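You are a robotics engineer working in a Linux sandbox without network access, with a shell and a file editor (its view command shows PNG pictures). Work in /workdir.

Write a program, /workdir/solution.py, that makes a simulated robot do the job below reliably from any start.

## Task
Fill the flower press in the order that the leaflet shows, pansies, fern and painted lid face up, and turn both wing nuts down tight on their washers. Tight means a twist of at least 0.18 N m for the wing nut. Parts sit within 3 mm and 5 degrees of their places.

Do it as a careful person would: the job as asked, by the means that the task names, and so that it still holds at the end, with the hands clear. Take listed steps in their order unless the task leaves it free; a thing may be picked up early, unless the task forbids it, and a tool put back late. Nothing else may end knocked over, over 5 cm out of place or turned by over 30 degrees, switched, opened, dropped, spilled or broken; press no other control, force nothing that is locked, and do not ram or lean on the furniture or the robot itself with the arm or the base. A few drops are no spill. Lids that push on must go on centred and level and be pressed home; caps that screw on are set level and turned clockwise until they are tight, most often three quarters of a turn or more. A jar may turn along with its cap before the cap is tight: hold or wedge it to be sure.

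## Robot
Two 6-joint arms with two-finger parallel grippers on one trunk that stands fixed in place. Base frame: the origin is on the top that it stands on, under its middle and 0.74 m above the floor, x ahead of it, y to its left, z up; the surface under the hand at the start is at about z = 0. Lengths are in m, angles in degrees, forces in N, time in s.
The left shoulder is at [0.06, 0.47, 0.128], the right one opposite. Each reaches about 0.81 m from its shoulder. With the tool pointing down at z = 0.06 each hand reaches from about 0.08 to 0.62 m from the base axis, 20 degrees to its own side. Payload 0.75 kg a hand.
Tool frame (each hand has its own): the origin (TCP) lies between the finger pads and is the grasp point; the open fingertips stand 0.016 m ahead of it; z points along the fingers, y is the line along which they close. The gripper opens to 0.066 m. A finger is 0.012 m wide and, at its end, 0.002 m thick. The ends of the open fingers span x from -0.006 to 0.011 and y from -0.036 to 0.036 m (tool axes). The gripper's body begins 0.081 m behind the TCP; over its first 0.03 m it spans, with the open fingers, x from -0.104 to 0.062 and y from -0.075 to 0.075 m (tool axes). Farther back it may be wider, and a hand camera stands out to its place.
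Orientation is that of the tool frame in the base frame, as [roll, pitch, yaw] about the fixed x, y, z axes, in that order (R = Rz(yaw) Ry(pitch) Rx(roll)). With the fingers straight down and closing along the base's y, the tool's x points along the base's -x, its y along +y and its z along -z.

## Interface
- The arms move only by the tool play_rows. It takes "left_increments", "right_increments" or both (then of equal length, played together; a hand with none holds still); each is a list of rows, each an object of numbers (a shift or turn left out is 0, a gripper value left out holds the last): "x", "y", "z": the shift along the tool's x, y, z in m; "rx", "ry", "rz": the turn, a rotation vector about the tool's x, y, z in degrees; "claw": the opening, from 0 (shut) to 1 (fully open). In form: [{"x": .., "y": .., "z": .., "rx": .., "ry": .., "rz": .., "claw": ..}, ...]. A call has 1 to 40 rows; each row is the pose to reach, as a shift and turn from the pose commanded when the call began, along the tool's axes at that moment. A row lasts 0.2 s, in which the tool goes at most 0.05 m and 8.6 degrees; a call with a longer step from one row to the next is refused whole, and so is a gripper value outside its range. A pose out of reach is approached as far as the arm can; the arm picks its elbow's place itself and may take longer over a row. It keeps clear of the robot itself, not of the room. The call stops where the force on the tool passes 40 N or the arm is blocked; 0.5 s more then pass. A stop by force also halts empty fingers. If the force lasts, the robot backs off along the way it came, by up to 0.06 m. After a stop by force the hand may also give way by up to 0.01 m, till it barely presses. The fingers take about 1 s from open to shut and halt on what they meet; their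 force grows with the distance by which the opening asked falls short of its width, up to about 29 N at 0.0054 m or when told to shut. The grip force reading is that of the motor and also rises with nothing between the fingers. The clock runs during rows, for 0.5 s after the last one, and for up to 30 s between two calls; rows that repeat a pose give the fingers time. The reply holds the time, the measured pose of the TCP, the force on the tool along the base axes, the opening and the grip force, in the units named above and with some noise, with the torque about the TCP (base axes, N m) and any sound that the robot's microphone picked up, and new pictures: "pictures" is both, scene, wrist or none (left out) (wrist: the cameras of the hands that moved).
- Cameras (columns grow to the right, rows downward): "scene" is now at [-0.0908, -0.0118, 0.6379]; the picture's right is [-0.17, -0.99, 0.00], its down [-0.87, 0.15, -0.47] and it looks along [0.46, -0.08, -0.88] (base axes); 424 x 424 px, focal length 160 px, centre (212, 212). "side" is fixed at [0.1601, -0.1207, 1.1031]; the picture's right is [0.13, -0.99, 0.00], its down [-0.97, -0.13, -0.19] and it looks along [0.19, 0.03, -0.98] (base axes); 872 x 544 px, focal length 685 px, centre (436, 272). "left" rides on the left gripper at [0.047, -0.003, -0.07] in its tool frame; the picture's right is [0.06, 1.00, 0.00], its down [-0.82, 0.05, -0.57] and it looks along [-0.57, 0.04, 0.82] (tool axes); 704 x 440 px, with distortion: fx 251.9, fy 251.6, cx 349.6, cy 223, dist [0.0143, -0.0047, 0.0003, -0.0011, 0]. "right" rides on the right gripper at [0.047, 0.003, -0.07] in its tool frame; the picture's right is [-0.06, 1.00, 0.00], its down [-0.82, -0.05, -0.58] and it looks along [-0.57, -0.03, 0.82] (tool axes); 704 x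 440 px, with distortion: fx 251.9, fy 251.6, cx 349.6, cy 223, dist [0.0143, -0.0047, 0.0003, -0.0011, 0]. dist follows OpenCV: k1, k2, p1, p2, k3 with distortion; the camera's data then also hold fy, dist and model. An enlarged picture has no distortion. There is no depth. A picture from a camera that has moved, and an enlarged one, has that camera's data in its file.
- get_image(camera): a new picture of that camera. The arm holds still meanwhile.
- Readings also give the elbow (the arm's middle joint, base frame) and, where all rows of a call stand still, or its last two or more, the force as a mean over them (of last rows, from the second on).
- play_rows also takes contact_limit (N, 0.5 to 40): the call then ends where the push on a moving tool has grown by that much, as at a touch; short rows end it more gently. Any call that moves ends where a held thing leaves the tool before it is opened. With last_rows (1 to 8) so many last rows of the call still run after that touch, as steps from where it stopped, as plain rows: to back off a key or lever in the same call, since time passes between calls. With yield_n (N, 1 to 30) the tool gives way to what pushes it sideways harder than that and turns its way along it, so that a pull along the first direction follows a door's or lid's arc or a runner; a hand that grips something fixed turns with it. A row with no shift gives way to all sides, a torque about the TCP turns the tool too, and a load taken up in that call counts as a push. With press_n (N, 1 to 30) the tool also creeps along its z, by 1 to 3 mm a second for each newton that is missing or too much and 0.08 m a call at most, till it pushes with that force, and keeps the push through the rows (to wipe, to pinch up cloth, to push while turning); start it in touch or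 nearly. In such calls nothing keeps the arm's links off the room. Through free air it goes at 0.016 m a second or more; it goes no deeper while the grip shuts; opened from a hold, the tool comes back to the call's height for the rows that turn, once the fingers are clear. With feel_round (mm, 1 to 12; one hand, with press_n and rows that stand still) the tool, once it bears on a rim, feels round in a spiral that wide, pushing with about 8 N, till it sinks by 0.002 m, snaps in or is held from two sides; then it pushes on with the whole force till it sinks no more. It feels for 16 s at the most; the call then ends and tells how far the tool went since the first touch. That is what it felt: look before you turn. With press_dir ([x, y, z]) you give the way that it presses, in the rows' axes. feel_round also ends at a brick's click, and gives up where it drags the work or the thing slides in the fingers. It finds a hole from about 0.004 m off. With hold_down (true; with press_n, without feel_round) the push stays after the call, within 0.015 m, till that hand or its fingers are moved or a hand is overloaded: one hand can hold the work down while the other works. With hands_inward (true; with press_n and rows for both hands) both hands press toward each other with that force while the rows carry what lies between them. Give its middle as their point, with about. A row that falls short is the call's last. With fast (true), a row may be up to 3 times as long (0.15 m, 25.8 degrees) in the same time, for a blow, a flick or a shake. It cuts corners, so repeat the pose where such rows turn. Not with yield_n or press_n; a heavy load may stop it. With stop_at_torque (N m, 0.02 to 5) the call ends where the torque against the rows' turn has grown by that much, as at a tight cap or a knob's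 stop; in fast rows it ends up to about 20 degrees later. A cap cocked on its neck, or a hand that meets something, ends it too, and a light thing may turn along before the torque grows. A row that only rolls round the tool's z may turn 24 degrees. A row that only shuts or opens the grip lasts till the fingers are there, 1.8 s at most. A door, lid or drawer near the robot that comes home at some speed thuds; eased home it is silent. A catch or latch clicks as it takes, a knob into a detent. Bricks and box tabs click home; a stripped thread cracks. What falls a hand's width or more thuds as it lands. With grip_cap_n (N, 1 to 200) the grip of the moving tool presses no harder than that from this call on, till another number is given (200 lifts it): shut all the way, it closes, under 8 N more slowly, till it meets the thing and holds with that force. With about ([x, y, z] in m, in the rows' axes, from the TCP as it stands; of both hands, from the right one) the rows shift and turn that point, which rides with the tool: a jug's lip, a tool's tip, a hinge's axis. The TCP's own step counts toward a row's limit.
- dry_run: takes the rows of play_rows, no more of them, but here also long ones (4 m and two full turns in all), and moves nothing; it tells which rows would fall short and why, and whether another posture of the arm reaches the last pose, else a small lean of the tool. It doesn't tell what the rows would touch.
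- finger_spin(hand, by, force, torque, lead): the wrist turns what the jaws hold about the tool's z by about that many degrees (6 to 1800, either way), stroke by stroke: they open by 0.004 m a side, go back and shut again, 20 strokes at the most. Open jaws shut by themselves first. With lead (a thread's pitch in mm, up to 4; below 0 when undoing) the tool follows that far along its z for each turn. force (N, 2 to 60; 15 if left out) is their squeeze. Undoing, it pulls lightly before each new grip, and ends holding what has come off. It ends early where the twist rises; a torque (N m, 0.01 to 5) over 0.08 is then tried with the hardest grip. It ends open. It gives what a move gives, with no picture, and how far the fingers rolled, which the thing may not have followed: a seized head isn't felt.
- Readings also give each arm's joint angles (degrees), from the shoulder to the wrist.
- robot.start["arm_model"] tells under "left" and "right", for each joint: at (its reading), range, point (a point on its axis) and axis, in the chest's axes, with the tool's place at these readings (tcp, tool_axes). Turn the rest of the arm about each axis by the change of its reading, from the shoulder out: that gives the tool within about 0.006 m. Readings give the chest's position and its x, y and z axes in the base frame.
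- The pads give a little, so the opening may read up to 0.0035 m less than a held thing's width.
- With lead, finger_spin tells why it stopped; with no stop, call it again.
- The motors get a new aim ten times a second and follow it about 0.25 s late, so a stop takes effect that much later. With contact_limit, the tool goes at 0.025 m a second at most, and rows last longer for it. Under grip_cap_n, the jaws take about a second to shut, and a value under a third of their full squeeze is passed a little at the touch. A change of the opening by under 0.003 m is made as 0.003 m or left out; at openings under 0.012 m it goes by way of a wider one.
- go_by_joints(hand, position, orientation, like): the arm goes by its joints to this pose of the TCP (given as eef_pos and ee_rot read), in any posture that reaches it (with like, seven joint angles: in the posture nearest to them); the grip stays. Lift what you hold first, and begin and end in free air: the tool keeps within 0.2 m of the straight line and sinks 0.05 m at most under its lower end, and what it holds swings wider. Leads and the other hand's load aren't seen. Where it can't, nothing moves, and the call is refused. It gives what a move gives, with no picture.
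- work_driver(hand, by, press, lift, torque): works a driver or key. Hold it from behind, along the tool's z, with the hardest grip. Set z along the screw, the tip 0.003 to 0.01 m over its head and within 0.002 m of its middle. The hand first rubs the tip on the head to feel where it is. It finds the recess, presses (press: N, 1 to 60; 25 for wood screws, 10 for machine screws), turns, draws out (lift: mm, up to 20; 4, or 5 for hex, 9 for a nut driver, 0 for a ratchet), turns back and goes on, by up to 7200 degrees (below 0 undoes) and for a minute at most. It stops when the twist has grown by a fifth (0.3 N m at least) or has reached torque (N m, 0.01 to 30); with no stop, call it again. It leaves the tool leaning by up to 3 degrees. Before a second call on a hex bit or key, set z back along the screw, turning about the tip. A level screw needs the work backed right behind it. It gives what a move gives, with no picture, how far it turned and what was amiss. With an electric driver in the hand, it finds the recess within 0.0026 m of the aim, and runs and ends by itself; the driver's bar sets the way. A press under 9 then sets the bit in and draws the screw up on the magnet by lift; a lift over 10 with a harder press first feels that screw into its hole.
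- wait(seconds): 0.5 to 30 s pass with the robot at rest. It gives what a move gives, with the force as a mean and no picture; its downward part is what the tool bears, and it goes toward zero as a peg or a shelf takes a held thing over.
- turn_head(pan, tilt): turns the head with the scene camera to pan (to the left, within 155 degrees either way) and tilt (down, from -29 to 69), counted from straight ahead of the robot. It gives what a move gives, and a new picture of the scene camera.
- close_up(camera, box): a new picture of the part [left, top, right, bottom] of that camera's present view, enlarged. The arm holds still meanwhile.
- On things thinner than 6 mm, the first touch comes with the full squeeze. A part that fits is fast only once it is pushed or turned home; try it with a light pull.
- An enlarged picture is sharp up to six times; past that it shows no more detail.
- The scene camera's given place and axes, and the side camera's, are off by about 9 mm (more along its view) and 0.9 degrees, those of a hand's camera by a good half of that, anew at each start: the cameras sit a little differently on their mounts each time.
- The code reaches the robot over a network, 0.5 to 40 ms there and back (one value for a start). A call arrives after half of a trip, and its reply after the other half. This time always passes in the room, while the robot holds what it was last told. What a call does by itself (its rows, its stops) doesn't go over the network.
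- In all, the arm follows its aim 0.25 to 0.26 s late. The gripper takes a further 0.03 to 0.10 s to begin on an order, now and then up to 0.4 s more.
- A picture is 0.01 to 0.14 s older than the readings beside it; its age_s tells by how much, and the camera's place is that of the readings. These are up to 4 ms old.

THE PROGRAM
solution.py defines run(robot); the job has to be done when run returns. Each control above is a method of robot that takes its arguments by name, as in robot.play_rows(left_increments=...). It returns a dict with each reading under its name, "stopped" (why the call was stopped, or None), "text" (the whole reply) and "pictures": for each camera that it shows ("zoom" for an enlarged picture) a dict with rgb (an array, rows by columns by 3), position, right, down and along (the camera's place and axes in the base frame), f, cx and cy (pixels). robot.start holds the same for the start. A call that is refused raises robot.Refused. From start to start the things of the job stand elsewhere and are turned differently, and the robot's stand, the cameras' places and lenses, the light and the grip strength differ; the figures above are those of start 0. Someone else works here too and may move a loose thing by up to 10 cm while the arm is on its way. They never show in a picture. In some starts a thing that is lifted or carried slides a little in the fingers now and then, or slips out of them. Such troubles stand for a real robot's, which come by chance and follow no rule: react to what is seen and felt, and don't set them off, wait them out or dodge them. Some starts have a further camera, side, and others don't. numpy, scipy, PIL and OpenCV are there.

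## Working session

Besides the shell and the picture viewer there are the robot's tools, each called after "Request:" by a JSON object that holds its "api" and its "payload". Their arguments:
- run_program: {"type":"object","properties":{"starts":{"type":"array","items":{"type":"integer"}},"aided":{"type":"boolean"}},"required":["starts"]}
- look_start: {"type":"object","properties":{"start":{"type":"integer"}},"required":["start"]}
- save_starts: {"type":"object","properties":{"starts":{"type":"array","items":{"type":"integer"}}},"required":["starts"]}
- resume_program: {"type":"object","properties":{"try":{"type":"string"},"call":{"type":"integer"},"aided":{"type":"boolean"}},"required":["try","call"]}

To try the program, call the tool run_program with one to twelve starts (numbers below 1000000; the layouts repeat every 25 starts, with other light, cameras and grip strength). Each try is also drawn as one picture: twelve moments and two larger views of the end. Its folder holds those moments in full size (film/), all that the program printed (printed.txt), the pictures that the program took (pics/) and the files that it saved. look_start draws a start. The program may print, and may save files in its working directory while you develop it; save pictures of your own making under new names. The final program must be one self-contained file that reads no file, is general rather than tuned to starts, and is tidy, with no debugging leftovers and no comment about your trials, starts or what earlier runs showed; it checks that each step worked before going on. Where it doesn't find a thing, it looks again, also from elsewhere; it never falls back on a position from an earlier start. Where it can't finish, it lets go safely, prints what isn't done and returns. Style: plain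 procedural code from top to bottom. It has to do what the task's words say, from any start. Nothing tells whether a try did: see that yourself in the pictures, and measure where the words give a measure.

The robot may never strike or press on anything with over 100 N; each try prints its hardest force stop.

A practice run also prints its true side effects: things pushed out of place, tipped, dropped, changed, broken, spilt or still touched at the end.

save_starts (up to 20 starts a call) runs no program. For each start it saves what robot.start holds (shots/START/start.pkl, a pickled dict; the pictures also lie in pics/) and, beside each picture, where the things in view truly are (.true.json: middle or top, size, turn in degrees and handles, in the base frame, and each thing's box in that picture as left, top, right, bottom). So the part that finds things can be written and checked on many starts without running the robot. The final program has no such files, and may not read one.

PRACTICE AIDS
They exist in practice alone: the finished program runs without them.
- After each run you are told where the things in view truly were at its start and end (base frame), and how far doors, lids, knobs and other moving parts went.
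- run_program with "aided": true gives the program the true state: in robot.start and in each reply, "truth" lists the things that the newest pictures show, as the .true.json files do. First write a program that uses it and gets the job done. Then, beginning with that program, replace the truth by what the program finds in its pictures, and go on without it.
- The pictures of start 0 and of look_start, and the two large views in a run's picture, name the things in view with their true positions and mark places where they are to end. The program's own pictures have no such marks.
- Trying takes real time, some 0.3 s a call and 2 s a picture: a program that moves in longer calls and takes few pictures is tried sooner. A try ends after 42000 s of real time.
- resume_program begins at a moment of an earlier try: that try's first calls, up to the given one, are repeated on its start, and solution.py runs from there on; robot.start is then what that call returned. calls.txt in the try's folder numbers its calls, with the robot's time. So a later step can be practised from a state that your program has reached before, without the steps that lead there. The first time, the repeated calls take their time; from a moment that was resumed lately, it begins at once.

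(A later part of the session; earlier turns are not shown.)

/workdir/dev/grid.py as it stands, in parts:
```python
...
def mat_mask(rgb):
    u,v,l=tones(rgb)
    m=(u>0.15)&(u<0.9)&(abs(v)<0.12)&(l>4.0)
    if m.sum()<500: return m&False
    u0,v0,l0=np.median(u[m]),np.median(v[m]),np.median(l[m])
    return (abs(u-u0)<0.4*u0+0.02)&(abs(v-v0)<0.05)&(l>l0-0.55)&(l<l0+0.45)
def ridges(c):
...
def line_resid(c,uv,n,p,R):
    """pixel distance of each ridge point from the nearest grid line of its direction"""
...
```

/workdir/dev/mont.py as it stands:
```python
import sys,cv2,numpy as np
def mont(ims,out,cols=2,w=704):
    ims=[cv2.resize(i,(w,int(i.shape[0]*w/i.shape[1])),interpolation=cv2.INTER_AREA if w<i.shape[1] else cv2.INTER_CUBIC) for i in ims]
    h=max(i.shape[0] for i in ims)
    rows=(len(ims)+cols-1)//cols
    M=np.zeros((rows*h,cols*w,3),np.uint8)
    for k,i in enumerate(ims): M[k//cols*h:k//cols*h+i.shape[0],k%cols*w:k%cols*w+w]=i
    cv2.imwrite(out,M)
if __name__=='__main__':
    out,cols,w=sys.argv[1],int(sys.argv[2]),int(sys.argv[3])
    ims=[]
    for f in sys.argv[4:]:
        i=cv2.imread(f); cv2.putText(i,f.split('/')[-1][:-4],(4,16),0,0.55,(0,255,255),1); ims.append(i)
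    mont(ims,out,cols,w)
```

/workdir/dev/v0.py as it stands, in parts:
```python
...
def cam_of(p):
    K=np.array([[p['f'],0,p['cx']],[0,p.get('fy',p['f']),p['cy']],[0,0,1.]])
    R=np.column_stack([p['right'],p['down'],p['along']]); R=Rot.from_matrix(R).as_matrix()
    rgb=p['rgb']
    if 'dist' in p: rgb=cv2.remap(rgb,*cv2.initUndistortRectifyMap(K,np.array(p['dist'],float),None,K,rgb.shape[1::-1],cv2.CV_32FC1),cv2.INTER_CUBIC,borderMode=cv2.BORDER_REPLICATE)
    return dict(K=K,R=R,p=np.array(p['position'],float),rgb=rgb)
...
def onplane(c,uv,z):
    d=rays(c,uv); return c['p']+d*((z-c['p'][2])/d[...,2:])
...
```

```bash
cd /workdir && cat > dev/kin.py <<'E'
import numpy as np
from scipy.spatial.transform import Rotation as Rot
J6=[0,1,3,4,5,6]
def fk(m,q,chest=np.array([0,0,0.128])):
    """q: six angles in rad -> p,R,Jacobian(6x6), axes, points"""
    R,t=np.eye(3),chest.copy(); A=[];P=[]
    for k,j in enumerate(J6):
        a=np.array(m['axis'][j]); a/=np.linalg.norm(a); o=np.array(m['point'][j])
        A.append(R@a); P.append(R@o+t)
        Q=Rot.from_rotvec(a*(q[k]-np.radians(m['at'][j]))).as_matrix()
        t=t+R@(o-Q@o); R=R@Q
    p=R@m['tcp']+t; A=np.array(A); P=np.array(P)
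    return p,R@Rot.from_matrix(np.array(m['tool_axes']).T).as_matrix(),np.r_[np.cross(A,p-P).T,A.T],A,P
def ik(m,p,R,q):
    q=q.copy()
    for _ in range(20):
        p1,R1,J,_,_=fk(m,q); e=np.r_[p-p1,Rot.from_matrix(R@R1.T).as_rotvec()]
        q+=np.linalg.solve(J,e)
        if abs(e).max()<1e-6: break
    return q
E
cat > dev/t6.py <<'E'
import sys,pickle; sys.path.insert(0,'dev')
from kin import *
np.set_printoptions(precision=2,suppress=True,linewidth=200)
for s in (0,10):
    L=pickle.load(open(f'runs/005_start{s}/log.pkl','rb'))
    am=L[0][1]['arm_model']; qp=None
    for i,(t,r) in enumerate(L):
        if 'cmd' in r: cmd=r['cmd']
        if 'right_eef_pos' not in r or i==0: continue
        h,p,R=cmd
        if h!='right' or i>(64 if s==0 else 18): continue
        q=np.radians(np.array(r[h+'_joint angles'])[J6])
        pm=np.array(r[h+'_eef_pos']); Rm=Rot.from_euler('xyz',r[h+'_ee_rot'],degrees=True).as_matrix()
        qc=ik(am[h],p,R,q); qm=ik(am[h],pm,Rm,q)
        if qp is not None: print(i,t,'dcmd',np.degrees(qc-qp).round(1),'lag',np.degrees(qc-qm),'e',((pm-p)*1000).round(1))
        qp=qc
E
python3 dev/t6.py
```

```text
3 head dcmd [-0.  0. -0.  0. -0. -0.] lag [ 0.64  0.19 -0.77 -0.82  0.18  0.63] e [-0.2  2.1 -3.4]
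8 cal dcmd [109.   44.6  -3.2 -35.5 -54.9  95.2] lag [ 0.06  0.63 -0.36 -0.37 -0.48  0.34] e [-1.9 -2.9  2. ]
9 cal dcmd [   2.9  -15.6    7.6   56.2   -4.  -115.8] lag [ 0.03 -0.83 -0.68  0.23  0.19 -0.11] e [-1.2 -3.  -9.8]
10 cal dcmd [ -3.5 -15.6  15.7  -3.5  -1.7   7.4] lag [-0.34 -1.18  0.22  0.14  0.29 -0.17] e [ 0.1  2.2 -4.7]
11 cal dcmd [-10.3  15.8  -9.7 -17.2  21.   36.9] lag [ 0.09  0.66 -0.63 -0.08  0.37  0.21] e [-1.4 -1.4  0.5]
12 cal dcmd [ 24.3  23.  -45.3   0.   22.3  54.3] lag [-0.08  0.16 -0.59  0.38  0.19 -0.16] e [-0.2 -2.1 -1.8]
13 cal dcmd [ -3.8  -7.9   9.3  -0.1  -1.4 -97.1] lag [-0.25 -1.41  0.22  0.42 -0.01 -0.62] e [ 0.5  1.5 -8.8]
14 cal dcmd [-22.1  -7.3  26.7   0.1 -19.4  62.3] lag [ 0.01 -1.04  0.31 -0.06 -0.12  0.12] e [ 0.3  0.4 -4.6]
15 cal dcmd [-12.5 -13.6   1.4   0.   12.1   6.8] lag [ 0.28 -1.06  0.13 -0.14  0.32  0.62] e [ 2.2 -0.  -4.7]
16 cal dcmd [  8.9   8.7  -8.4  -0.1  -0.3 -87.3] lag [ 0.39  0.58 -0.5  -0.18  0.03 -0.03] e [-1.2 -2.8  0.9]
17 cal dcmd [ 24.1   6.6   4.8   0.  -11.3  57.2] lag [ 0.1   0.22  0.17  0.23 -0.3   0.03] e [ 1.2 -0.5  2.1]
18 cal dcmd [-27.6  -9.5  -1.3   0.   10.8  18.2] lag [-0.07 -0.99 -0.63 -0.08  0.48  0.24] e [-1.7 -0.2 -8.5]
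19 cal dcmd [ 23.9   5.3  -3.8 -30.2 -15.2  51.5] lag [ 0.11  0.25 -0.2  -0.04 -0.28  0.01] e [-0.5 -2.3  0.3]
20 cal dcmd [-19.    9.5  -2.   30.2   6.3 -38.4] lag [-0.24  0.88 -0.79  0.21  0.39 -0.23] e [-2.6 -0.7  2. ]
21 cal dcmd [ 24.4 -12.7   5.3  16.7 -19.4 -64.8] lag [-0.11 -0.82 -0.96  0.84  0.05 -0.84] e [ -1.3  -4.6 -12.5]
22 fr0 dcmd [  5.4  28.2 -38.  -16.7  36.5   7.7] lag [ 0.09  0.7  -0.84  0.28  0.48 -0.17] e [ 0.7 -2.5  1.5]
23 w dcmd [ 0. -0.  0. -0. -0. -0.] lag [ 0.09  0.41 -0.38  0.37  0.13 -0.18] e [ 1.3 -1.9  1.5]
24 w dcmd [-0.  0. -0.  0. -0.  0.] lag [ 0.05  0.37 -0.33  0.37  0.12 -0.22] e [ 1.1 -1.6  1.4]
25 fr0 dcmd [-0.1  0.1 -0.1 -0.   0.1 -0.1] lag [-0.07  0.44 -0.44  0.37  0.16 -0.33] e [ 0.1 -1.5  1.4]
26 fr0 dcmd [-0.1  0.1 -0.1 -0.   0.1 -0.1] lag [-0.16  0.51 -0.58  0.37  0.23 -0.43] e [-0.8 -1.5  1.3]
27 fr0 dcmd [-0.1  0.1 -0.1 -0.   0.1 -0.1] lag [-0.27  0.38 -0.52  0.41  0.21 -0.55] e [-1.4 -1.   0.5]
28 fr0 dcmd [-0.1  0.1 -0.1 -0.   0.1 -0.1] lag [-0.31  0.25 -0.21  0.41  0.04 -0.69] e [-1.4 -0.2  1. ]
29 fr0 dcmd [-0.2  0.2 -0.3 -0.   0.1 -0.2] lag [-0.3   0.38 -0.44  0.41  0.14 -0.68] e [-1.6 -0.8  0.9]
30 fr0 dcmd [-0.2  0.2 -0.3 -0.   0.1 -0.2] lag [-0.34  0.34 -0.41  0.41  0.15 -0.71] e [-1.8 -0.5  0.7]
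31 fr0 dcmd [-0.2  0.2 -0.3 -0.   0.1 -0.2] lag [-0.29  0.38 -0.56  0.41  0.26 -0.67] e [-1.6 -0.9  0.3]
32 fr0 dcmd [-0.2  0.2 -0.3 -0.   0.1 -0.2] lag [-0.32  0.35 -0.37  0.46  0.24 -0.7 ] e [-1.3 -0.2  1. ]
33 fr0 dcmd [ 0.1 -0.1  0.1  0.  -0.1  0.1] lag [-0.2   0.23 -0.17  0.46  0.15 -0.59] e [-0.2 -0.1  1.1]
34 fr0 dcmd [ 0.1 -0.1  0.1  0.  -0.1  0.1] lag [-0.09  0.13 -0.    0.46  0.09 -0.47] e [ 0.9 -0.1  1.1]
35 fr0 dcmd [ 0.1 -0.1  0.1  0.  -0.1  0.1] lag [ 0.01  0.04  0.1   0.46  0.07 -0.37] e [ 1.8 -0.1  0.9]
36 fr0 dcmd [ 0.1 -0.1  0.1  0.  -0.1  0.1] lag [ 0.08 -0.05  0.19  0.46  0.07 -0.2 ] e [2.5 0.  0.6]
37 fr0 dcmd [ 0.2 -0.2  0.3  0.  -0.1  0.2] lag [ 0.05 -0.22  0.33  0.41 -0.03 -0.23] e [ 2.2  0.4 -0.1]
38 fr0 dcmd [ 0.2 -0.2  0.3  0.  -0.1  0.2] lag [ 0.07 -0.42  0.22  0.45 -0.03 -0.21] e [ 2.3 -0.2 -2.4]
39 fr0 dcmd [ 0.2 -0.2  0.3  0.  -0.1  0.2] lag [ 0.07 -0.67  0.38  0.44 -0.17 -0.21] e [ 2.3  0.  -3.6]
40 fr0 dcmd [ 0.2 -0.2  0.3  0.  -0.1  0.2] lag [ 0.07 -0.79  0.38  0.48 -0.14 -0.22] e [ 2.5  0.  -4.6]
41 fr0 dcmd [ 0.2 -0.2  0.3  0.  -0.1  0.2] lag [ 0.13 -0.91  0.24  0.43 -0.02 -0.15] e [ 2.7 -0.3 -6.3]
42 fr0 dcmd [ 0.2 -0.2  0.3  0.  -0.1  0.2] lag [ 0.16 -1.09  0.29  0.42 -0.11 -0.12] e [ 2.8 -0.5 -7.5]
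43 fr0 dcmd [ 0.4 -0.3  0.5  0.  -0.2  0.4] lag [ 0.11 -1.46  0.23  0.49 -0.09 -0.19] e [  2.5  -0.7 -10.8]
44 fr0 dcmd [-0.9  0.7 -1.1 -0.   0.4 -0.9] lag [-0.21 -0.74 -0.88  0.5   0.3  -0.61] e [ -1.3  -2.8 -10.6]
45 fr1 dcmd [ 0.1  0.2 -0.3  0.   0.1  0.1] lag [-0.09 -0.59 -0.7   0.46  0.29 -0.48] e [-0.2 -2.4 -8.5]
46 fr1 dcmd [ 0.1  0.2 -0.3  0.   0.1  0.1] lag [-0.02 -0.36 -0.68  0.47  0.27 -0.41] e [ 0.4 -2.6 -6.5]
47 fr1 dcmd [ 0.1  0.2 -0.3  0.   0.1  0.1] lag [ 0.   -0.13 -0.92  0.48  0.5  -0.39] e [ 0.5 -2.9 -5.8]
48 fr1 dcmd [ 0.1  0.2 -0.3  0.   0.1  0.1] lag [ 0.06 -0.01 -0.48  0.45  0.24 -0.32] e [ 1.3 -2.  -2.5]
49 fr1 dcmd [ 0.1  0.4 -0.6  0.   0.2  0.1] lag [ 0.06  0.38 -0.58  0.5   0.32 -0.23] e [ 1.4 -2.2  0.2]
50 fr1 dcmd [ 0.1  0.4 -0.6  0.   0.2  0.1] lag [ 0.11  0.41 -0.46  0.46  0.25 -0.17] e [ 1.8 -2.   1.1]
51 fr1 dcmd [ 0.1  0.4 -0.6  0.   0.2  0.1] lag [ 0.01  0.47 -0.68  0.46  0.42 -0.27] e [ 0.9 -2.   0.4]
52 fr1 dcmd [ 0.1  0.4 -0.6  0.   0.2  0.1] lag [ 0.04  0.36 -0.53  0.5   0.28 -0.24] e [ 1.4 -2.   0.3]
53 fr1 dcmd [-0.  -0.2  0.3 -0.  -0.1 -0. ] lag [-0.02  0.13 -0.15  0.5   0.14 -0.3 ] e [ 1.4 -0.8  0.3]
54 fr1 dcmd [-0.  -0.2  0.3 -0.  -0.1 -0. ] lag [-0.07 -0.09  0.2   0.5   0.   -0.35] e [1.4 0.3 0.3]
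55 fr1 dcmd [-0.  -0.2  0.3 -0.  -0.1 -0. ] lag [-0.08 -0.25  0.39  0.41 -0.07 -0.34] e [ 1.3  1.  -0.1]
56 fr1 dcmd [-0.  -0.2  0.3 -0.  -0.1 -0. ] lag [-0.17 -0.41  0.39  0.49 -0.1  -0.45] e [ 0.8  1.1 -1.4]
57 fr1 dcmd [-0.1 -0.4  0.6 -0.  -0.2 -0.1] lag [-0.26 -0.79  0.31  0.48 -0.08 -0.54] e [-0.1  1.1 -5. ]
58 fr1 dcmd [-0.1 -0.4  0.6 -0.  -0.2 -0.1] lag [-0.26 -1.21  0.37  0.46 -0.16 -0.64] e [-0.2  1.  -8.2]
59 fr1 dcmd [-0.1 -0.4  0.6 -0.  -0.2 -0.1] lag [-0.22 -1.51  0.25  0.49 -0.05 -0.62] e [  0.1   0.6 -11.3]
60 fr1 dcmd [-0.1 -0.4  0.6 -0.  -0.2 -0.1] lag [-0.26 -1.85  0.31  0.44 -0.14 -0.65] e [ -0.4   0.7 -13.7]
61 fr1 dcmd [-0.1 -0.4  0.6 -0.  -0.2 -0.1] lag [-0.27 -1.89  0.47  0.44 -0.25 -0.66] e [ -0.3   1.  -13.2]
62 fr1 dcmd [-0.1 -0.4  0.6 -0.  -0.2 -0.1] lag [-0.26 -1.84  0.53  0.44 -0.36 -0.66] e [ -0.3   0.9 -12.4]
63 fr1 dcmd [-0.2 -0.7  1.2 -0.  -0.4 -0.2] lag [-0.22 -1.96  0.62  0.45 -0.33 -0.62] e [  0.3   1.2 -12.8]
64 fr1 dcmd [ 0.4  1.5 -2.3  0.   0.9  0.4] lag [ 0.11 -0.48 -0.28  0.43  0.08 -0.17] e [ 1.7 -2.  -5.4]
3 head dcmd [ 0. -0.  0.  0.  0. -0.] lag [ 1.44  0.15 -1.07 -1.08 -0.23  1.29] e [-2.6  3.2 -5. ]
8 cal dcmd [109.   44.6  -3.3 -35.5 -54.9  95.2] lag [ 0.12  0.83 -0.8   0.17 -0.14 -0.35] e [-1.8 -4.3  1.9]
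9 cal dcmd [   2.9  -15.6    7.7   56.2   -4.  -115.8] lag [-0.03 -0.78 -0.65  0.67  0.32 -0.52] e [-0.5 -3.1 -9.4]
10 cal dcmd [ -3.5 -15.6  15.7  -3.5  -1.7   7.4] lag [ 0.04 -0.86  0.51 -0.43  0.22  0.59] e [ 1.9  3.  -0.9]
11 cal dcmd [-10.3  15.8  -9.7 -17.2  21.   36.9] lag [-0.44  0.78 -0.4  -0.18  0.23 -0.06] e [-2.4  1.5  2.1]
12 cal dcmd [ 24.3  23.  -45.3   0.   22.3  54.3] lag [ 0.07  0.44 -0.25  0.29  0.11  0.11] e [ 1.  -1.5  2.1]
13 cal dcmd [ -3.8  -7.9   9.3  -0.1  -1.4 -97.1] lag [-0.21 -1.54  0.8   0.35 -0.51 -0.37] e [ 1.   2.3 -6.8]
14 cal dcmd [-22.1  -7.3  26.7   0.1 -19.4  62.3] lag [-0.22 -0.95  0.6  -0.13 -0.15  0.22] e [ 0.8  2.7 -2.8]
15 cal dcmd [-12.5 -13.6   1.4   0.   12.1   6.8] lag [-0.2  -0.39  0.01 -0.33  0.45  0.2 ] e [ 0.7  2.6 -1.9]
16 cal dcmd [  8.9   8.7  -8.4  -0.1  -0.3 -87.3] lag [ 0.25  0.9  -0.74 -0.17  0.31  0.03] e [-1.9 -2.3  1.5]
17 cal dcmd [ 24.1   6.6   4.8   0.  -11.3  57.2] lag [ 0.06  0.32  0.51  0.24 -0.33 -0.01] e [2.1 1.3 4.2]
18 cal dcmd [-27.6  -9.5  -1.3   0.   10.8  18.2] lag [-0.05 -1.06 -0.33 -0.25  0.09  0.22] e [-1.7  0.3 -7.4]
```

```bash
cd /workdir && cat > dev/t7.py <<'E'
import sys,pickle; sys.path.insert(0,'dev')
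from kin import *
np.set_printoptions(precision=2,suppress=True,linewidth=220)
D=pickle.load(open('dev/cal.pkl','rb'))
def skew(v): return np.array([[0,-v[2],v[1]],[v[2],0,-v[0]],[-v[1],v[0],0]])
def design(am,d):
    q=np.radians(d['q'][J6]); p,R,J,A,P=fk(am,q)
    cp=d['B']@d['cp']+d['o']
    Jc=np.r_[np.cross(A,cp-P).T,A.T]
    ms=[(0.5*(P[1]+P[2]),0.8,1),(P[2]*0.6+P[4]*0.4,0.8,2),(P[4]*0.6+p*0.4,0.9,5)]
    tau=np.array([sum(m*np.cross(x-P[j],[0,0,-9.8])@A[j] for x,m,l in ms if l>=j) for j in range(6)])
    cols=[Jc,np.r_[R,np.zeros((3,3))],np.r_[np.zeros((3,3)),R],Jc[:,1:5]*tau[1:5],np.r_[np.eye(3),np.zeros((3,3))],np.r_[-skew(cp-P[0]),np.eye(3)][:,:2]]
    sg=np.r_[[0.03]*6,[0.004]*3,[0.008]*3,[0.002,0.002,0.01,0.01],[0.02,0.02,0.003],[0.005]*2]
    return np.hstack(cols),sg
for scale in (1.0,1.008,1.016,1.024,1.032):
  tot=0
  for (s,h),ds in D.items():
    am=pickle.load(open(f'shots/{s}/start.pkl','rb'))['arm_model'][h]
    ds=[d for d in ds if d['sd'][:3].max()<0.0005 and d['tag'] in('cal','fr0')]
    As=[design(am,d)[0] for d in ds]; sg=design(am,ds[0])[1]
    x=np.zeros(len(sg)); C=np.diag(sg**2); Rn=np.diag([0.0006]*3+[0.002]*3)**2
    ys=[]
    for d in ds:
        pt=(d['p']-[0,0,0.013])*scale+[0,0,0.013]
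        ys.append(np.r_[d['B']@(pt-d['cp']),d['B']@Rot.from_matrix(d['R']@d['cR'].T).as_rotvec()])
    for A,y in zip(As,ys):
        K=C@A[2:].T@np.linalg.inv(A[2:]@C@A[2:].T+Rn[2:,2:]); x=x+K@(y[2:]-A[2:]@x); C=C-K@A[2:]@C
    for A,y,d in zip(As,ys,ds):
        e=d['B'].T@(y-A@x)[:3]; k=np.round(e/0.025/scale); k[2]=0; y[:3]-=d['B']@k*0.025*scale
        K=C@A[:2].T@np.linalg.inv(A[:2]@C@A[:2].T+Rn[:2,:2]); x=x+K@(y[:2]-A[:2]@x); C=C-K@A[:2]@C
    r=np.array([y-A@x for A,y in zip(As,ys)])
    tot+=(r[:,:3]**2).mean()
    if scale==1.016: print(s,h[0],'res',r[:,:3].std(0)*1000,np.degrees(r[:,3:].std(0)),'q',np.degrees(x[:6]).round(1),'cam',(x[6:9]*1000).round(1),np.degrees(x[9:12]).round(1),'sag',np.degrees(x[12:16]),'base',(x[16:19]*1000).round(1),np.degrees(x[19:]).round(1))
  print(scale,np.sqrt(tot/8)*1000)
E
python3 dev/t7.py
```

```text
1.0 0.9378206048487614
1.008 0.588328911112609
0 r res [0.22 0.2  0.17] [0.04 0.04 0.03] q [ 0.3 -0.3 -0.  -0.8  0.7  1.8] cam [ 2.5 -0.4 -1. ] [ 0.3 -0.2  0.1] sag [ 0.01 -0.03 -0.24 -0.11] base [11.2 12.2 -2. ] [-0.   0.2]
0 l res [0.37 0.37 0.5 ] [0.11 0.14 0.05] q [ 0.2  0.5 -0.5 -1.5  1.5  1.6] cam [-7.1 -1.7  5.8] [-0.  -0.1 -0.1] sag [-0.05  0.01 -0.37 -0.45] base [10.1 11.6 -1. ] [0.1 0.1]
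1 r res [0.25 0.26 0.25] [0.06 0.1  0.03] q [-0.2  0.3 -0.2  0.7 -0.7  2.2] cam [ 9.5  2.8 -3.3] [ 0.  -0.3  0.1] sag [-0.   -0.   -0.34 -0.25] base [  3.8 -13.4  -1.3] [ 0.  -0.2]
1 l res [0.27 0.29 0.19] [0.04 0.07 0.03] q [-0.3 -0.1  0.1  0.5 -0.7 -2.9] cam [ 4.5 -0.1 -1.5] [-0.1 -0.2  0.2] sag [-0.01  0.01 -0.36 -0.07] base [ 5.2 11.8  0.3] [0.1 0.1]
10 r res [0.24 0.26 0.32] [0.05 0.07 0.03] q [-0.6 -0.2  0.4  2.3  0.2 -1.3] cam [ 8.   1.  -3.7] [-0.   0.1 -0.1] sag [-0.    0.   -0.22 -0.43] base [11.9  9.9 -0.3] [0.1 0.1]
10 l res [0.34 0.33 0.3 ] [0.07 0.1  0.05] q [ 0.7  0.7  0.  -2.5  0.1  0.8] cam [ 0.8  0.5 -2.9] [-0.  -0.  -0.1] sag [-0.03  0.01 -0.26 -0.16] base [ 8.  11.9  0.7] [ 0.1 -0.3]
13 r res [0.33 0.61 0.33] [0.18 0.07 0.08] q [ 0.2 -0.2  0.  -0.8 -3.2 -0.6] cam [-1.1 -1.8 -3.8] [-0.3 -0.1 -0. ] sag [-0.01 -0.03 -0.12 -0.15] base [-2.7 13.  -1.1] [-0.1  0.2]
13 l res [0.28 0.54 0.48] [0.08 0.07 0.12] q [-0.3  0.5 -0.4  0.6 -1.   1.4] cam [-0.8  4.5 -3.9] [ 0.6  0.  -0.2] sag [-0.01  0.02 -0.16 -0.13] base [  3.6 -10.9   2.1] [0.1 0.1]
1.016 0.33932784278282324
1.024 0.4318742174827973
1.032 0.7484752199309954
```

```bash
cd /workdir && cat > dev/t8.py <<'E'
import sys; sys.path.insert(0,'dev')
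from t3 import *
from kin import *
np.set_printoptions(precision=2,suppress=True,linewidth=220)
exec(open('dev/t7.py').read().split('for scale in')[0])
# resolve wraps, express in grid units (25 mm nominal), then list per-line residuals and hole positions
scale=1.016
lines={0:{},1:{}}; holes={}; edges={}
aniso=[]
for (s,h),ds in D.items():
    am=pickle.load(open(f'shots/{s}/start.pkl','rb'))['arm_model'][h]
    L=pickle.load(open(f'runs/005_start{s}/log.pkl','rb'))
    ds=[d for d in ds if d['sd'][:3].max()<0.0003 and d['tag'] in('cal','fr0')]
    As=[design(am,d)[0] for d in ds]; sg=design(am,ds[0])[1]; sg[16:18]=0.002; sg[:3]=0.008
    x=np.zeros(len(sg)); x[16:18]=0.011; C=np.diag(sg**2); Rn=np.diag([0.0006]*3+[0.002]*3)**2
    ys=[np.r_[d['B']@((d['p']-[0,0,0.013])*scale+[0,0,0.013]-d['cp']),d['B']@Rot.from_matrix(d['R']@d['cR'].T).as_rotvec()] for d in ds]
    for A,y in zip(As,ys):
        K=C@A[2:].T@np.linalg.inv(A[2:]@C@A[2:].T+Rn[2:,2:]); x=x+K@(y[2:]-A[2:]@x); C=C-K@A[2:]@C
    for A,y,d in zip(As,ys,ds):
        e=d['B'].T@(y-A@x)[:3]; k=np.round(e/0.025/scale); k[2]=0; y[:3]-=d['B']@k*0.025*scale
        K=C@A[:2].T@np.linalg.inv(A[:2]@C@A[:2].T+Rn[:2,:2]); x=x+K@(y[:2]-A[:2]@x); C=C-K@A[:2]@C
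        c=cam_of(L[d['i']][1]['pictures'][h]); c['p']=d['p']-k*0.025; c['R']=d['R']
        uv,n,st=ridges(c); X,gn,kk,al,dd=line_resid(c,uv,n,c['p'],c['R'])
        idx=np.round(X/0.025); ok=(al>0.97)&(abs(X-idx*0.025)<0.001)&(gn<0.0012)
        for a in (0,1):
            for j in np.unique(idx[ok&(kk==a)]):
                m=ok&(kk==a)&(idx==j)
                if m.sum()>40: lines[a].setdefault(int(j),[]).append((X[m]-j*0.025).mean())
        def f(v):
            X2,g2,_,_,_=line_resid(c,uv[ok],n[ok],c['p']+v[:3],Rot.from_rotvec(v[3:6]).as_matrix()@c['R'])
            return (X2-idx[ok]*0.025*np.where(kk[ok]==1,1+v[6],1))/0.0003
        if ok.sum()>2000: aniso.append(least_squares(f,np.zeros(7),loss='soft_l1').x[6])
        g=c['rgb'].astype(np.float32).max(-1)
        nn,lab,stt,cen=cv2.connectedComponentsWithStats((g<0.5*cv2.medianBlur(g.astype(np.uint8),41)).astype(np.uint8))
        for j in range(1,nn):
            if 30<stt[j,4]<900:
                P=onplane(c,cen[j],0.013+0.012/scale)
                for yb in (-.408,-.24,-.156,.156,.24,.324,.408):
                    for xb in (-0.06,0.10):
                        if np.hypot(P[0]*scale-0.012-xb,P[1]*scale-0.012-yb)<0.008 and np.linalg.norm(P-c['p'])<0.25: holes.setdefault((xb,yb),[]).append(P[:2])
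    print(s,h,(x[16:19]*1000).round(1),(x[6:9]*1000).round(1),np.degrees(x[:6]).round(1))
for a in (0,1): print(a,{j:(round(float(np.median(v))*1000,2),len(v)) for j,v in sorted(lines[a].items())})
print('aniso',np.mean(aniso),np.std(aniso),len(aniso))
for k,v in sorted(holes.items()): print(k,len(v),np.median(v,0)*1000,np.std(v,0)*1000)
E
python3 dev/t8.py
```

```text
0 right [11.1 12.1 -2. ] [ 2.5 -0.4 -1. ] [ 0.2 -0.2 -0.  -0.8  0.7  1.8]
0 left [11.  11.5  0.8] [-6.9 -1.7  6.4] [ 0.3  0.2 -0.2 -1.5  1.4  1.7]
1 right [ 4.8 12.1 -1.1] [ 9.5  2.8 -3.1] [-0.1  0.2  0.   0.7 -0.7  2.3]
1 left [ 5.9 11.8  0.3] [ 4.6 -0.2 -1.6] [-0.2 -0.2  0.2  0.6 -0.8 -2.9]
10 right [11.7  9.9 -0.3] [ 8.   0.9 -3.7] [-0.6 -0.2  0.3  2.3  0.2 -1.3]
10 left [ 8.8 11.8  0.6] [ 0.8  0.5 -2.9] [ 0.8  0.6  0.1 -2.5  0.1  0.9]
13 right [21.  14.1 -2. ] [-1.  -1.7 -4.4] [ 0.1  0.1 -0.3 -0.9 -3.1 -0.7]
13 left [ 4.3 13.8  1.8] [-0.7  4.4 -3.5] [-0.2  0.2  0.   0.7 -1.1  1.5]
0 {-6: (0.0, 78), -5: (-0.13, 97), -4: (0.28, 106), -3: (-0.11, 107), -2: (-0.07, 96), -1: (-0.19, 97), 0: (0.18, 98), 1: (0.07, 80), 2: (-0.1, 62), 3: (-0.24, 48), 4: (0.3, 22), 5: (0.19, 20), 6: (0.02, 36), 7: (-0.09, 26), 8: (-0.15, 5)}
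1 {-16: (0.08, 5), -15: (-0.14, 5), -14: (-0.06, 6), -13: (0.34, 8), -12: (-0.1, 9), -11: (0.11, 12), -10: (-0.26, 15), -9: (0.15, 18), -8: (-0.3, 19), -7: (-0.2, 27), -6: (0.45, 23), -5: (-0.02, 25), -4: (-0.12, 42), -3: (0.14, 41), -2: (0.31, 46), -1: (-0.15, 56), 0: (-0.2, 59), 1: (0.27, 58), 2: (0.08, 61), 3: (-0.38, 55), 4: (0.04, 50), 5: (0.27, 46), 6: (-0.04, 45), 7: (-0.46, 39), 8: (0.03, 45), 9: (0.21, 33), 10: (-0.25, 30), 11: (0.13, 36), 12: (-0.07, 32), 13: (-0.03, 26), 14: (0.36, 22), 15: (-0.06, 33), 16: (0.12, 17), 17: (-0.06, 18)}
aniso -0.0001229703604353281 0.002007924697484567 87
(-0.06, -0.408) 1 [ -51.48 -389.72] [0. 0.]
(-0.06, -0.24) 17 [ -51.63 -224.43] [0.33 0.28]
(-0.06, -0.156) 23 [ -51.58 -142.16] [0.17 0.26]
(-0.06, 0.156) 45 [-51.47 165.26] [1.32 0.47]
(-0.06, 0.24) 34 [-51.66 247.86] [0.32 0.32]
(-0.06, 0.324) 28 [-51.48 330.57] [1.04 1.29]
(-0.06, 0.408) 14 [-51.46 413.29] [0.26 0.57]
(0.1, -0.24) 3 [ 105.5  -224.78] [0.09 0.08]
(0.1, -0.156) 4 [ 105.69 -142.04] [0.15 0.1 ]
(0.1, 0.156) 4 [105.82 165.35] [0.06 0.03]
(0.1, 0.24) 3 [105.71 247.92] [0.09 0.12]
(0.1, 0.324) 5 [105.87 330.51] [1.17 0.36]
(0.1, 0.408) 10 [105.84 413.27] [0.18 0.16]
```

```bash
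cd /workdir && cat > dev/t9.py <<'E'
import sys; sys.path.insert(0,'dev')
from t3 import *
from mont import mont
np.set_printoptions(precision=2,suppress=True,linewidth=220)
cams={(0,'right'):[2.5,-.4,-1],(0,'left'):[-7,-1.7,6],(1,'right'):[9.5,2.8,-3.2],(1,'left'):[4.6,-.2,-1.6],(10,'right'):[8,.9,-3.7],(10,'left'):[.8,.5,-2.9],(13,'right'):[-1,-1.7,-4.2],(13,'left'):[-.7,4.4,-3.7]}
def tips(c):
    g=cv2.GaussianBlur(c['rgb'].astype(np.float32).max(-1),(0,0),0.7)
    m=mat_mask(c['rgb']); lv=np.median(g[m]); dk=np.percentile(g[220:],25)
    dark=cv2.morphologyEx((g<(lv+dk)/2).astype(np.uint8),cv2.MORPH_OPEN,np.ones((2,2),np.uint8)*0+1,anchor=(0,0)) if 0 else (g<(lv+dk)/2).astype(np.uint8)
    out=[]
    for sg in (1,-1):
        d=dark.copy(); d[290:]=0
        if sg>0: d[:,350:]=0
        else: d[:,:350]=0
        ct=max(cv2.findContours(d,cv2.RETR_EXTERNAL,cv2.CHAIN_APPROX_NONE)[0],key=cv2.contourArea)[:,0].astype(float)
        a=ct[(ct@[sg*0.85,-0.55]).argmax()]; b=ct[(ct@[sg,0.17]).argmax()]
        out+=[a+[sg*.5,-.5],b+[sg*.5,0]]
    return np.array(out)
ims=[]
for (s,h),off in cams.items():
    L=pickle.load(open(f'runs/005_start{s}/log.pkl','rb'))
    r=[r for t,r in L if t=='fr0' and h in r['pictures']][0]
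    c=cam_of(r['pictures'][h]); T=tips(c)
    R=Rot.from_euler('xyz',r[h+'_ee_rot'],degrees=True).as_matrix()
    rel=np.array([Rot.from_euler('xyz',q[h+'_ee_rot'],degrees=True).as_matrix().T@(q['pictures'][h]['position']-q[h+'_eef_pos']) for t,q in L if h in q.get('pictures',{})])
    ct=dict(c,p=R.T@(c['p']-r[h+'_eef_pos'])+np.array(off)/1000,R=R.T@c['R'])
    print(s,h,(onplane(ct,T,0.016)[:,:2]*1000).round(1).tolist(),rel.mean(0)*1000,rel.std(0)*1000)
    if s in (1,13):
      for rr in (r,[q for t,q in L if t=='claw' and h in q['pictures']][2 if h=='left' else 3]):
        im=cv2.resize(cam_of(rr['pictures'][h])['rgb'][150:260,230:480,::-1],None,fx=3,fy=3,interpolation=cv2.INTER_CUBIC)
        for q in T: cv2.circle(im,tuple(((q-[230,150])*3+1).astype(int)),2,(0,0,255),-1)
        ims.append(im)
mont(ims,'pics/a1.png',2,600)
E
python3 dev/t9.py
```

```text
0 right [[6.4, -14.1], [-50.5, -12.1], [8.0, 35.6], [-2.1, 35.9]] [ 47.87   4.03 -70.01] [0.85 0.8  0.3 ]
0 left [[7.0, -32.6], [-3.0, -32.8], [6.4, 33.4], [-42.0, 40.9]] [ 46.66  -3.1  -68.93] [0.54 0.64 0.19]
1 right [[-8.5, -15.7], [-28.6, -14.2], [9.9, 32.7], [-0.2, 33.1]] [ 47.67   1.88 -69.96] [0.93 0.24 0.24]
1 left [[9.2, -32.0], [-0.7, -32.2], [9.6, 33.2], [-1.1, 33.9]] [ 47.62  -2.19 -69.22] [0.45 0.17 0.22]
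10 right [[-6.2, -14.0], [-48.3, -15.0], [8.4, 34.3], [-1.6, 34.3]] [ 48.29   3.15 -70.02] [0.17 0.91 0.3 ]
10 left [[8.0, -32.6], [-1.4, -32.4], [7.9, 33.0], [-26.1, 39.9]] [ 46.76  -2.58 -69.08] [0.22 0.57 0.18]
13 right [[4.8, -0.4], [-37.5, -3.0], [8.4, 34.4], [-1.8, 34.4]] [ 47.78   3.6  -70.  ] [0.58 0.58 0.22]
13 left [[7.7, -32.3], [-2.5, -32.3], [7.6, 33.3], [-2.1, 33.6]] [ 46.73  -3.03 -69.31] [0.39 0.39 0.19]
```

View /workdir/pics/a1.png

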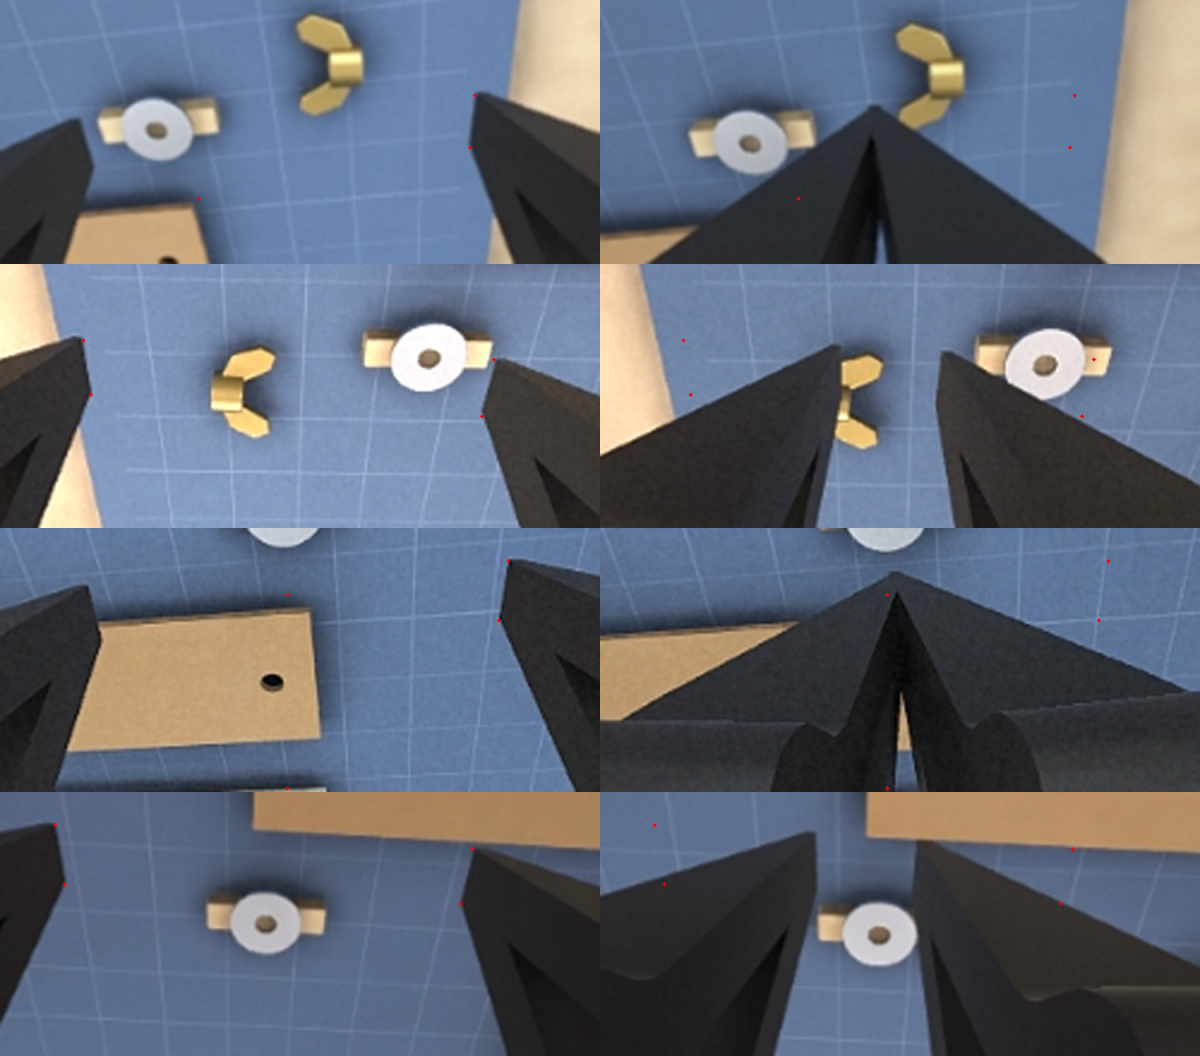

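```bash
cd /workdir && cat > dev/t10.py <<'E'
import sys; sys.path.insert(0,'dev')
from t3 import *
from kin import *
np.set_printoptions(precision=1,suppress=True,linewidth=220)
for s,h in ((0,'right'),(13,'left')):
    L=pickle.load(open(f'runs/005_start{s}/log.pkl','rb')); am=L[0][1]['arm_model'][h]
    for t,r in L:
        if h in r.get('pictures',{}) and t in('cal','claw','start'):
            R=Rot.from_euler('xyz',r[h+'_ee_rot'],degrees=True).as_matrix(); q=np.array(r[h+'_joint angles'])[J6]
            p,Rf,_,_,_=fk(am,np.radians(q)); c=cam_of(r['pictures'][h])
            print(t,q.round(0),r[h+'_finger_gap'],'cam',R.T@(c['p']-r[h+'_eef_pos'])*1000,Rot.from_matrix(R.T@c['R']).as_euler('xyz',degrees=True),'tcp-fk',R.T@(r[h+'_eef_pos']-p)*1000,r[h+'_ee_rot'])
E
python3 dev/t10.py
```

```text
start [ 37.  -6.  80.  -0. 106.  37.] 0.0659 cam [ 49.1   3.  -70. ] [-35.2  -0.1  93.4] tcp-fk [-0.   0.3  0. ] [-179.6, -0.4, -179.8]
cal [ 50.   9. 114. -35.  44.  76.] 0.0659 cam [ 48.9   2.9 -70.8] [-35.1  -0.1  93.5] tcp-fk [-0.  -0.2  0.2] [-179.8, 29.8, 177.2]
cal [ 53.  -5. 122.  20.  39. -40.] 0.0659 cam [ 47.6   4.6 -70.3] [-35.   -0.1  93.4] tcp-fk [0.3 0.2 0.5] [179.5, 28.7, -101.0]
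cal [ 50. -20. 137.  17.  37. -32.] 0.0659 cam [ 47.9   4.6 -70.2] [-35.   -0.1  93.4] tcp-fk [0.1 0.1 0.3] [179.8, 29.3, -109.5]
cal [ 39.  -6. 128.   0.  58.   4.] 0.0659 cam [ 48.5   3.7 -69.7] [-35.1  -0.1  93.4] tcp-fk [ 0.2 -0.2 -0.1] [179.9, 0.4, -145.5]
cal [64. 17. 83. -0. 80. 59.] 0.0659 cam [ 49.2   2.7 -70.1] [-35.2  -0.   93.4] tcp-fk [-0.2  0.1 -0. ] [-179.6, 0.2, -175.6]
cal [ 60.  11.  91.  -0.  79. -38.] 0.0659 cam [ 47.    4.5 -70.1] [-35.    0.   93.4] tcp-fk [0.  0.2 0.5] [179.6, -1.2, -82.6]
cal [ 37.   3. 118.   0.  60.  24.] 0.0659 cam [ 49.1   3.2 -69.7] [-35.1  -0.1  93.5] tcp-fk [0.1 0.2 0.1] [-179.7, -0.8, -166.7]
cal [ 25. -10. 119.   0.  72.  30.] 0.0659 cam [ 48.9   2.8 -69.8] [-35.1  -0.1  93.5] tcp-fk [-0.1 -0.3 -0. ] [-179.8, -0.6, 174.2]
cal [ 34.  -3. 112.   0.  72. -56.] 0.0659 cam [ 46.9   4.6 -69.6] [-35.1  -0.   93.4] tcp-fk [ 0.4 -0.4 -0.3] [-180.0, 0.2, -90.4]
cal [ 58.   4. 116.  -0.  61.   1.] 0.0659 cam [ 48.3   4.2 -70. ] [-35.1  -0.   93.4] tcp-fk [0.5 0.2 0.5] [-179.8, 0.1, -123.0]
cal [ 30.  -5. 115.   0.  71.  19.] 0.0659 cam [ 49.2   2.9 -70. ] [-35.1  -0.   93.5] tcp-fk [0.3 0.  0.1] [-179.7, -1.1, -168.5]
cal [ 54.  -1. 111. -30.  56.  71.] 0.0659 cam [ 48.9   2.8 -70.9] [-35.1  -0.   93.4] tcp-fk [ 0.6 -0.2  0.5] [-179.8, 29.9, 177.6]
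cal [ 36.   8. 109.  -0.  62.  32.] 0.0659 cam [ 48.9   2.7 -69.7] [-35.1  -0.1  93.4] tcp-fk [ 0.2 -0.4  0.1] [179.9, 0.5, -176.9]
cal [ 60.  -3. 115.  16.  43. -32.] 0.0659 cam [ 47.3   4.9 -69.9] [-35.1  -0.1  93.5] tcp-fk [-0.3  0.3 -0. ] [179.6, 28.1, -97.9]
claw [ 65.  25.  76.  -0.  79. -25.] 0.0529 cam [ 47.3   4.6 -69.9] [-35.    0.   93.4] tcp-fk [-0.   0.4  0. ] [-179.7, -0.6, -90.2]
claw [ 65.  25.  76.  -1.  80. -25.] 0.0329 cam [ 47.1   4.6 -70.2] [-35.   -0.1  93.4] tcp-fk [-0.1  0.4  0.2] [-179.8, -0.8, -90.2]
claw [ 65.  25.  76.  -1.  80. -25.] 0.017 cam [ 47.1   4.6 -70.2] [-35.1  -0.   93.4] tcp-fk [-0.3  0.3  0.1] [-179.7, -0.8, -90.2]
claw [ 65.  25.  76.  -1.  80. -25.] 0.0 cam [ 47.1   4.6 -70.2] [-35.   -0.   93.4] tcp-fk [ 0.1 -0.4 -0. ] [-179.7, -0.7, -90.2]
start [ 56.  42.  26.   0. 113.  56.] 0.0661 cam [ 47.2  -3.3 -69.3] [-35.2  -0.1  86.6] tcp-fk [-0.4  0.2 -0.4] [179.2, -0.5, 179.9]
cal [ 40. -19. 146. -28.  28.  50.] 0.0661 cam [ 47.3  -3.4 -69.5] [-35.1  -0.   86.5] tcp-fk [0.1 0.2 0.1] [-179.1, 31.0, 168.1]
cal [ 37.   4. 104.   1.  71. -43.] 0.0661 cam [ 46.4  -2.8 -69.3] [-35.2   0.1  86.5] tcp-fk [-0.  -0.1 -0.2] [-179.9, 0.8, 100.1]
cal [ 54.   2. 116.  19.  36. -35.] 0.0661 cam [ 46.7  -2.9 -69.3] [-35.2   0.   86.6] tcp-fk [-0.  -0.2 -0.1] [-179.7, 29.6, 103.3]
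cal [ 44.   4. 121. -15.  26.  25.] 0.0661 cam [ 47.1  -3.1 -69.1] [-35.2  -0.   86.5] tcp-fk [0.2 0.1 0.4] [-179.4, 30.8, 149.4]
cal [ 55.  -9. 116.  -0.  74.  -6.] 0.0661 cam [ 46.4  -2.9 -69.2] [-35.1   0.   86.6] tcp-fk [0.2 0.  0.1] [179.8, -0.7, 119.5]
cal [ 35. -21. 132. -17.  43.  35.] 0.0661 cam [ 47.4  -3.4 -69.3] [-35.1  -0.1  86.6] tcp-fk [-0.2  0.2  0.2] [-179.5, 29.6, 170.4]
cal [ 72.  17. 102. -35.  62. 101.] 0.0661 cam [ 47.3  -3.5 -69.4] [-35.1  -0.1  86.5] tcp-fk [ 0.3 -0.3 -0.1] [-179.4, 30.5, -167.4]
cal [ 74.   6. 105. -31.  56.  71.] 0.0661 cam [ 47.3  -3.4 -69.1] [-35.2  -0.   86.5] tcp-fk [-0.  -0.2  0.2] [179.1, 30.1, 161.9]
cal [63. 14. 89. -0. 76. 82.] 0.0661 cam [ 47.3  -3.7 -69.3] [-35.1  -0.1  86.6] tcp-fk [-0.   0.  -0.4] [-179.4, 0.4, -161.1]
cal [62. 23. 87. -0. 70. 37.] 0.0661 cam [ 46.7  -3.4 -69.1] [-35.2  -0.1  86.6] tcp-fk [ 0.   0.5 -0.2] [180.0, 0.2, 154.4]
cal [ 37. -17. 130.  -3.  37.   7.] 0.0661 cam [ 46.9  -3.3 -69.1] [-35.2  -0.   86.6] tcp-fk [-0.1  0.   0.2] [-179.4, 29.8, 148.5]
cal [ 33. -27. 142.  11.  36. -19.] 0.0661 cam [ 46.9  -3.2 -68.8] [-35.1  -0.   86.6] tcp-fk [-0.  -0.  -0.1] [-179.7, 30.4, 135.0]
cal [ 27. -15. 137.   1.  58.  16.] 0.0661 cam [ 47.1  -3.9 -69.3] [-35.2  -0.   86.6] tcp-fk [-0.1 -0.1 -0.1] [-179.0, 0.5, 169.0]
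cal [58. 14. 93.  0. 73. -6.] 0.0661 cam [ 46.4  -3.1 -69.2] [-35.2   0.   86.6] tcp-fk [ 0.  -0.2  0.1] [-180.0, 0.5, 116.6]
claw [ 65.  25.  76.  -0.  79. -25.] 0.0529 cam [ 46.6  -2.8 -69.3] [-35.2   0.1  86.6] tcp-fk [ 0.2 -0.1  0.3] [-179.9, -0.7, 90.2]
claw [ 65.  25.  76.  -0.  79. -25.] 0.033 cam [ 46.6  -2.7 -69.2] [-35.2   0.   86.6] tcp-fk [-0.2 -0.3 -0.2] [-179.9, -0.6, 90.2]
claw [ 65.  25.  76.  -0.  79. -25.] 0.016 cam [ 46.4  -2.6 -69.5] [-35.2   0.   86.6] tcp-fk [-0.  -0.2 -0.2] [-179.9, -0.6, 90.2]
claw [ 65.  25.  76.  -0.  79. -25.] 0.0 cam [ 46.2  -2.8 -69.5] [-35.2   0.   86.6] tcp-fk [-0.   0.1  0.1] [-179.9, -0.6, 90.2]
```

```bash
cd /workdir && cat > dev/t11.py <<'E'
import sys,pickle; sys.path.insert(0,'dev')
from kin import *
np.set_printoptions(precision=2,suppress=True,linewidth=200)
for s in (0,1,10,13):
  L=pickle.load(open(f'runs/005_start{s}/log.pkl','rb')); am=L[0][1]['arm_model']
  for hh in ('left','right'):
    lag=[];tau=[];fr=[]
    for t,r in L:
        if 'cmd' not in r or r['cmd'][0]!=hh: continue
        h,p,R=r['cmd']
        q=np.radians(np.array(r[h+'_joint angles'])[J6])
        pm=np.array(r[h+'_eef_pos']); Rm=Rot.from_euler('xyz',r[h+'_ee_rot'],degrees=True).as_matrix()
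        qc=ik(am[h],p,R,q); qm=ik(am[h],pm,Rm,q)
        lag.append(np.degrees(qc-qm)); tau.append(-fk(am[h],qm)[2].T@np.r_[r[h+'_wrist_force'],r[h+'_ft_torque']]); fr.append(t.startswith('fr'))
    lag=np.array(lag);tau=np.array(tau);fr=np.array(fr)
    P=[np.polyfit(lag[fr,j],tau[fr,j],1) for j in range(6)]
    print(s,hh[0],'Nm/deg',np.array([p[0] for p in P]),'res',np.array([np.std(tau[fr,j]-np.polyval(P[j],lag[fr,j])) for j in range(6)]),'lag-',np.percentile(lag[fr],4,axis=0),'lag+',np.percentile(lag[fr],92,axis=0))
E
python3 dev/t11.py
```

```text
0 l Nm/deg [ 0.79 -0.4   5.91  0.16 -5.4   0.13] res [0.2  1.14 1.45 0.1  1.   0.02] lag- [-0.16 -1.05 -1.   -0.13 -0.21 -0.12] lag+ [0.19 1.14 0.23 0.   0.53 0.32]
0 r Nm/deg [ 0.89 -0.53  5.97  0.28 -5.89  0.1 ] res [0.22 1.2  1.28 0.1  1.03 0.02] lag- [-0.31 -1.84 -0.79  0.39 -0.29 -0.68] lag+ [ 0.09  0.39  0.4   0.51  0.34 -0.19]
1 l Nm/deg [ 0.86 -0.35  6.47  0.36 -7.8   0.13] res [0.24 1.31 1.31 0.13 1.24 0.03] lag- [-0.2  -1.55 -0.9  -0.04 -0.16 -0.17] lag+ [0.19 0.72 0.44 0.05 0.46 0.32]
1 r Nm/deg [ 0.98 -0.49  5.91 -0.07 -5.31  0.08] res [0.24 1.06 1.42 0.12 0.98 0.02] lag- [-0.14 -1.55 -0.64 -0.05 -0.38 -0.32] lag+ [0.25 0.73 0.46 0.06 0.26 0.14]
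10 l Nm/deg [ 1.16 -0.14  5.93  0.08 -4.65  0.11] res [0.23 1.11 1.54 0.13 1.29 0.02] lag- [-0.24 -1.56 -0.68  0.14 -0.43 -0.41] lag+ [0.19 0.66 0.42 0.25 0.23 0.06]
10 r Nm/deg [ 0.97 -1.03  6.28 -0.39 -5.98  0.08] res [0.24 1.32 1.56 0.11 1.14 0.02] lag- [-0.29 -1.49 -0.99  0.4  -0.28 -0.56] lag+ [ 0.1   0.64  0.45  0.48  0.4  -0.16]
13 l Nm/deg [ 1.01 -0.5   6.54 -0.   -6.19  0.11] res [0.26 1.27 1.15 0.12 1.14 0.02] lag- [-0.26 -1.18 -0.83  0.23 -0.43 -0.54] lag+ [ 0.1   0.95  0.44  0.32  0.22 -0.06]
13 r Nm/deg [ 1.26 -0.62  5.72  0.6  -5.41  0.1 ] res [0.23 1.3  1.05 0.14 1.09 0.02] lag- [-0.37 -1.78 -0.7   0.41 -0.41 -0.55] lag+ [ 0.09  0.51  0.58  0.54  0.28 -0.14]
```

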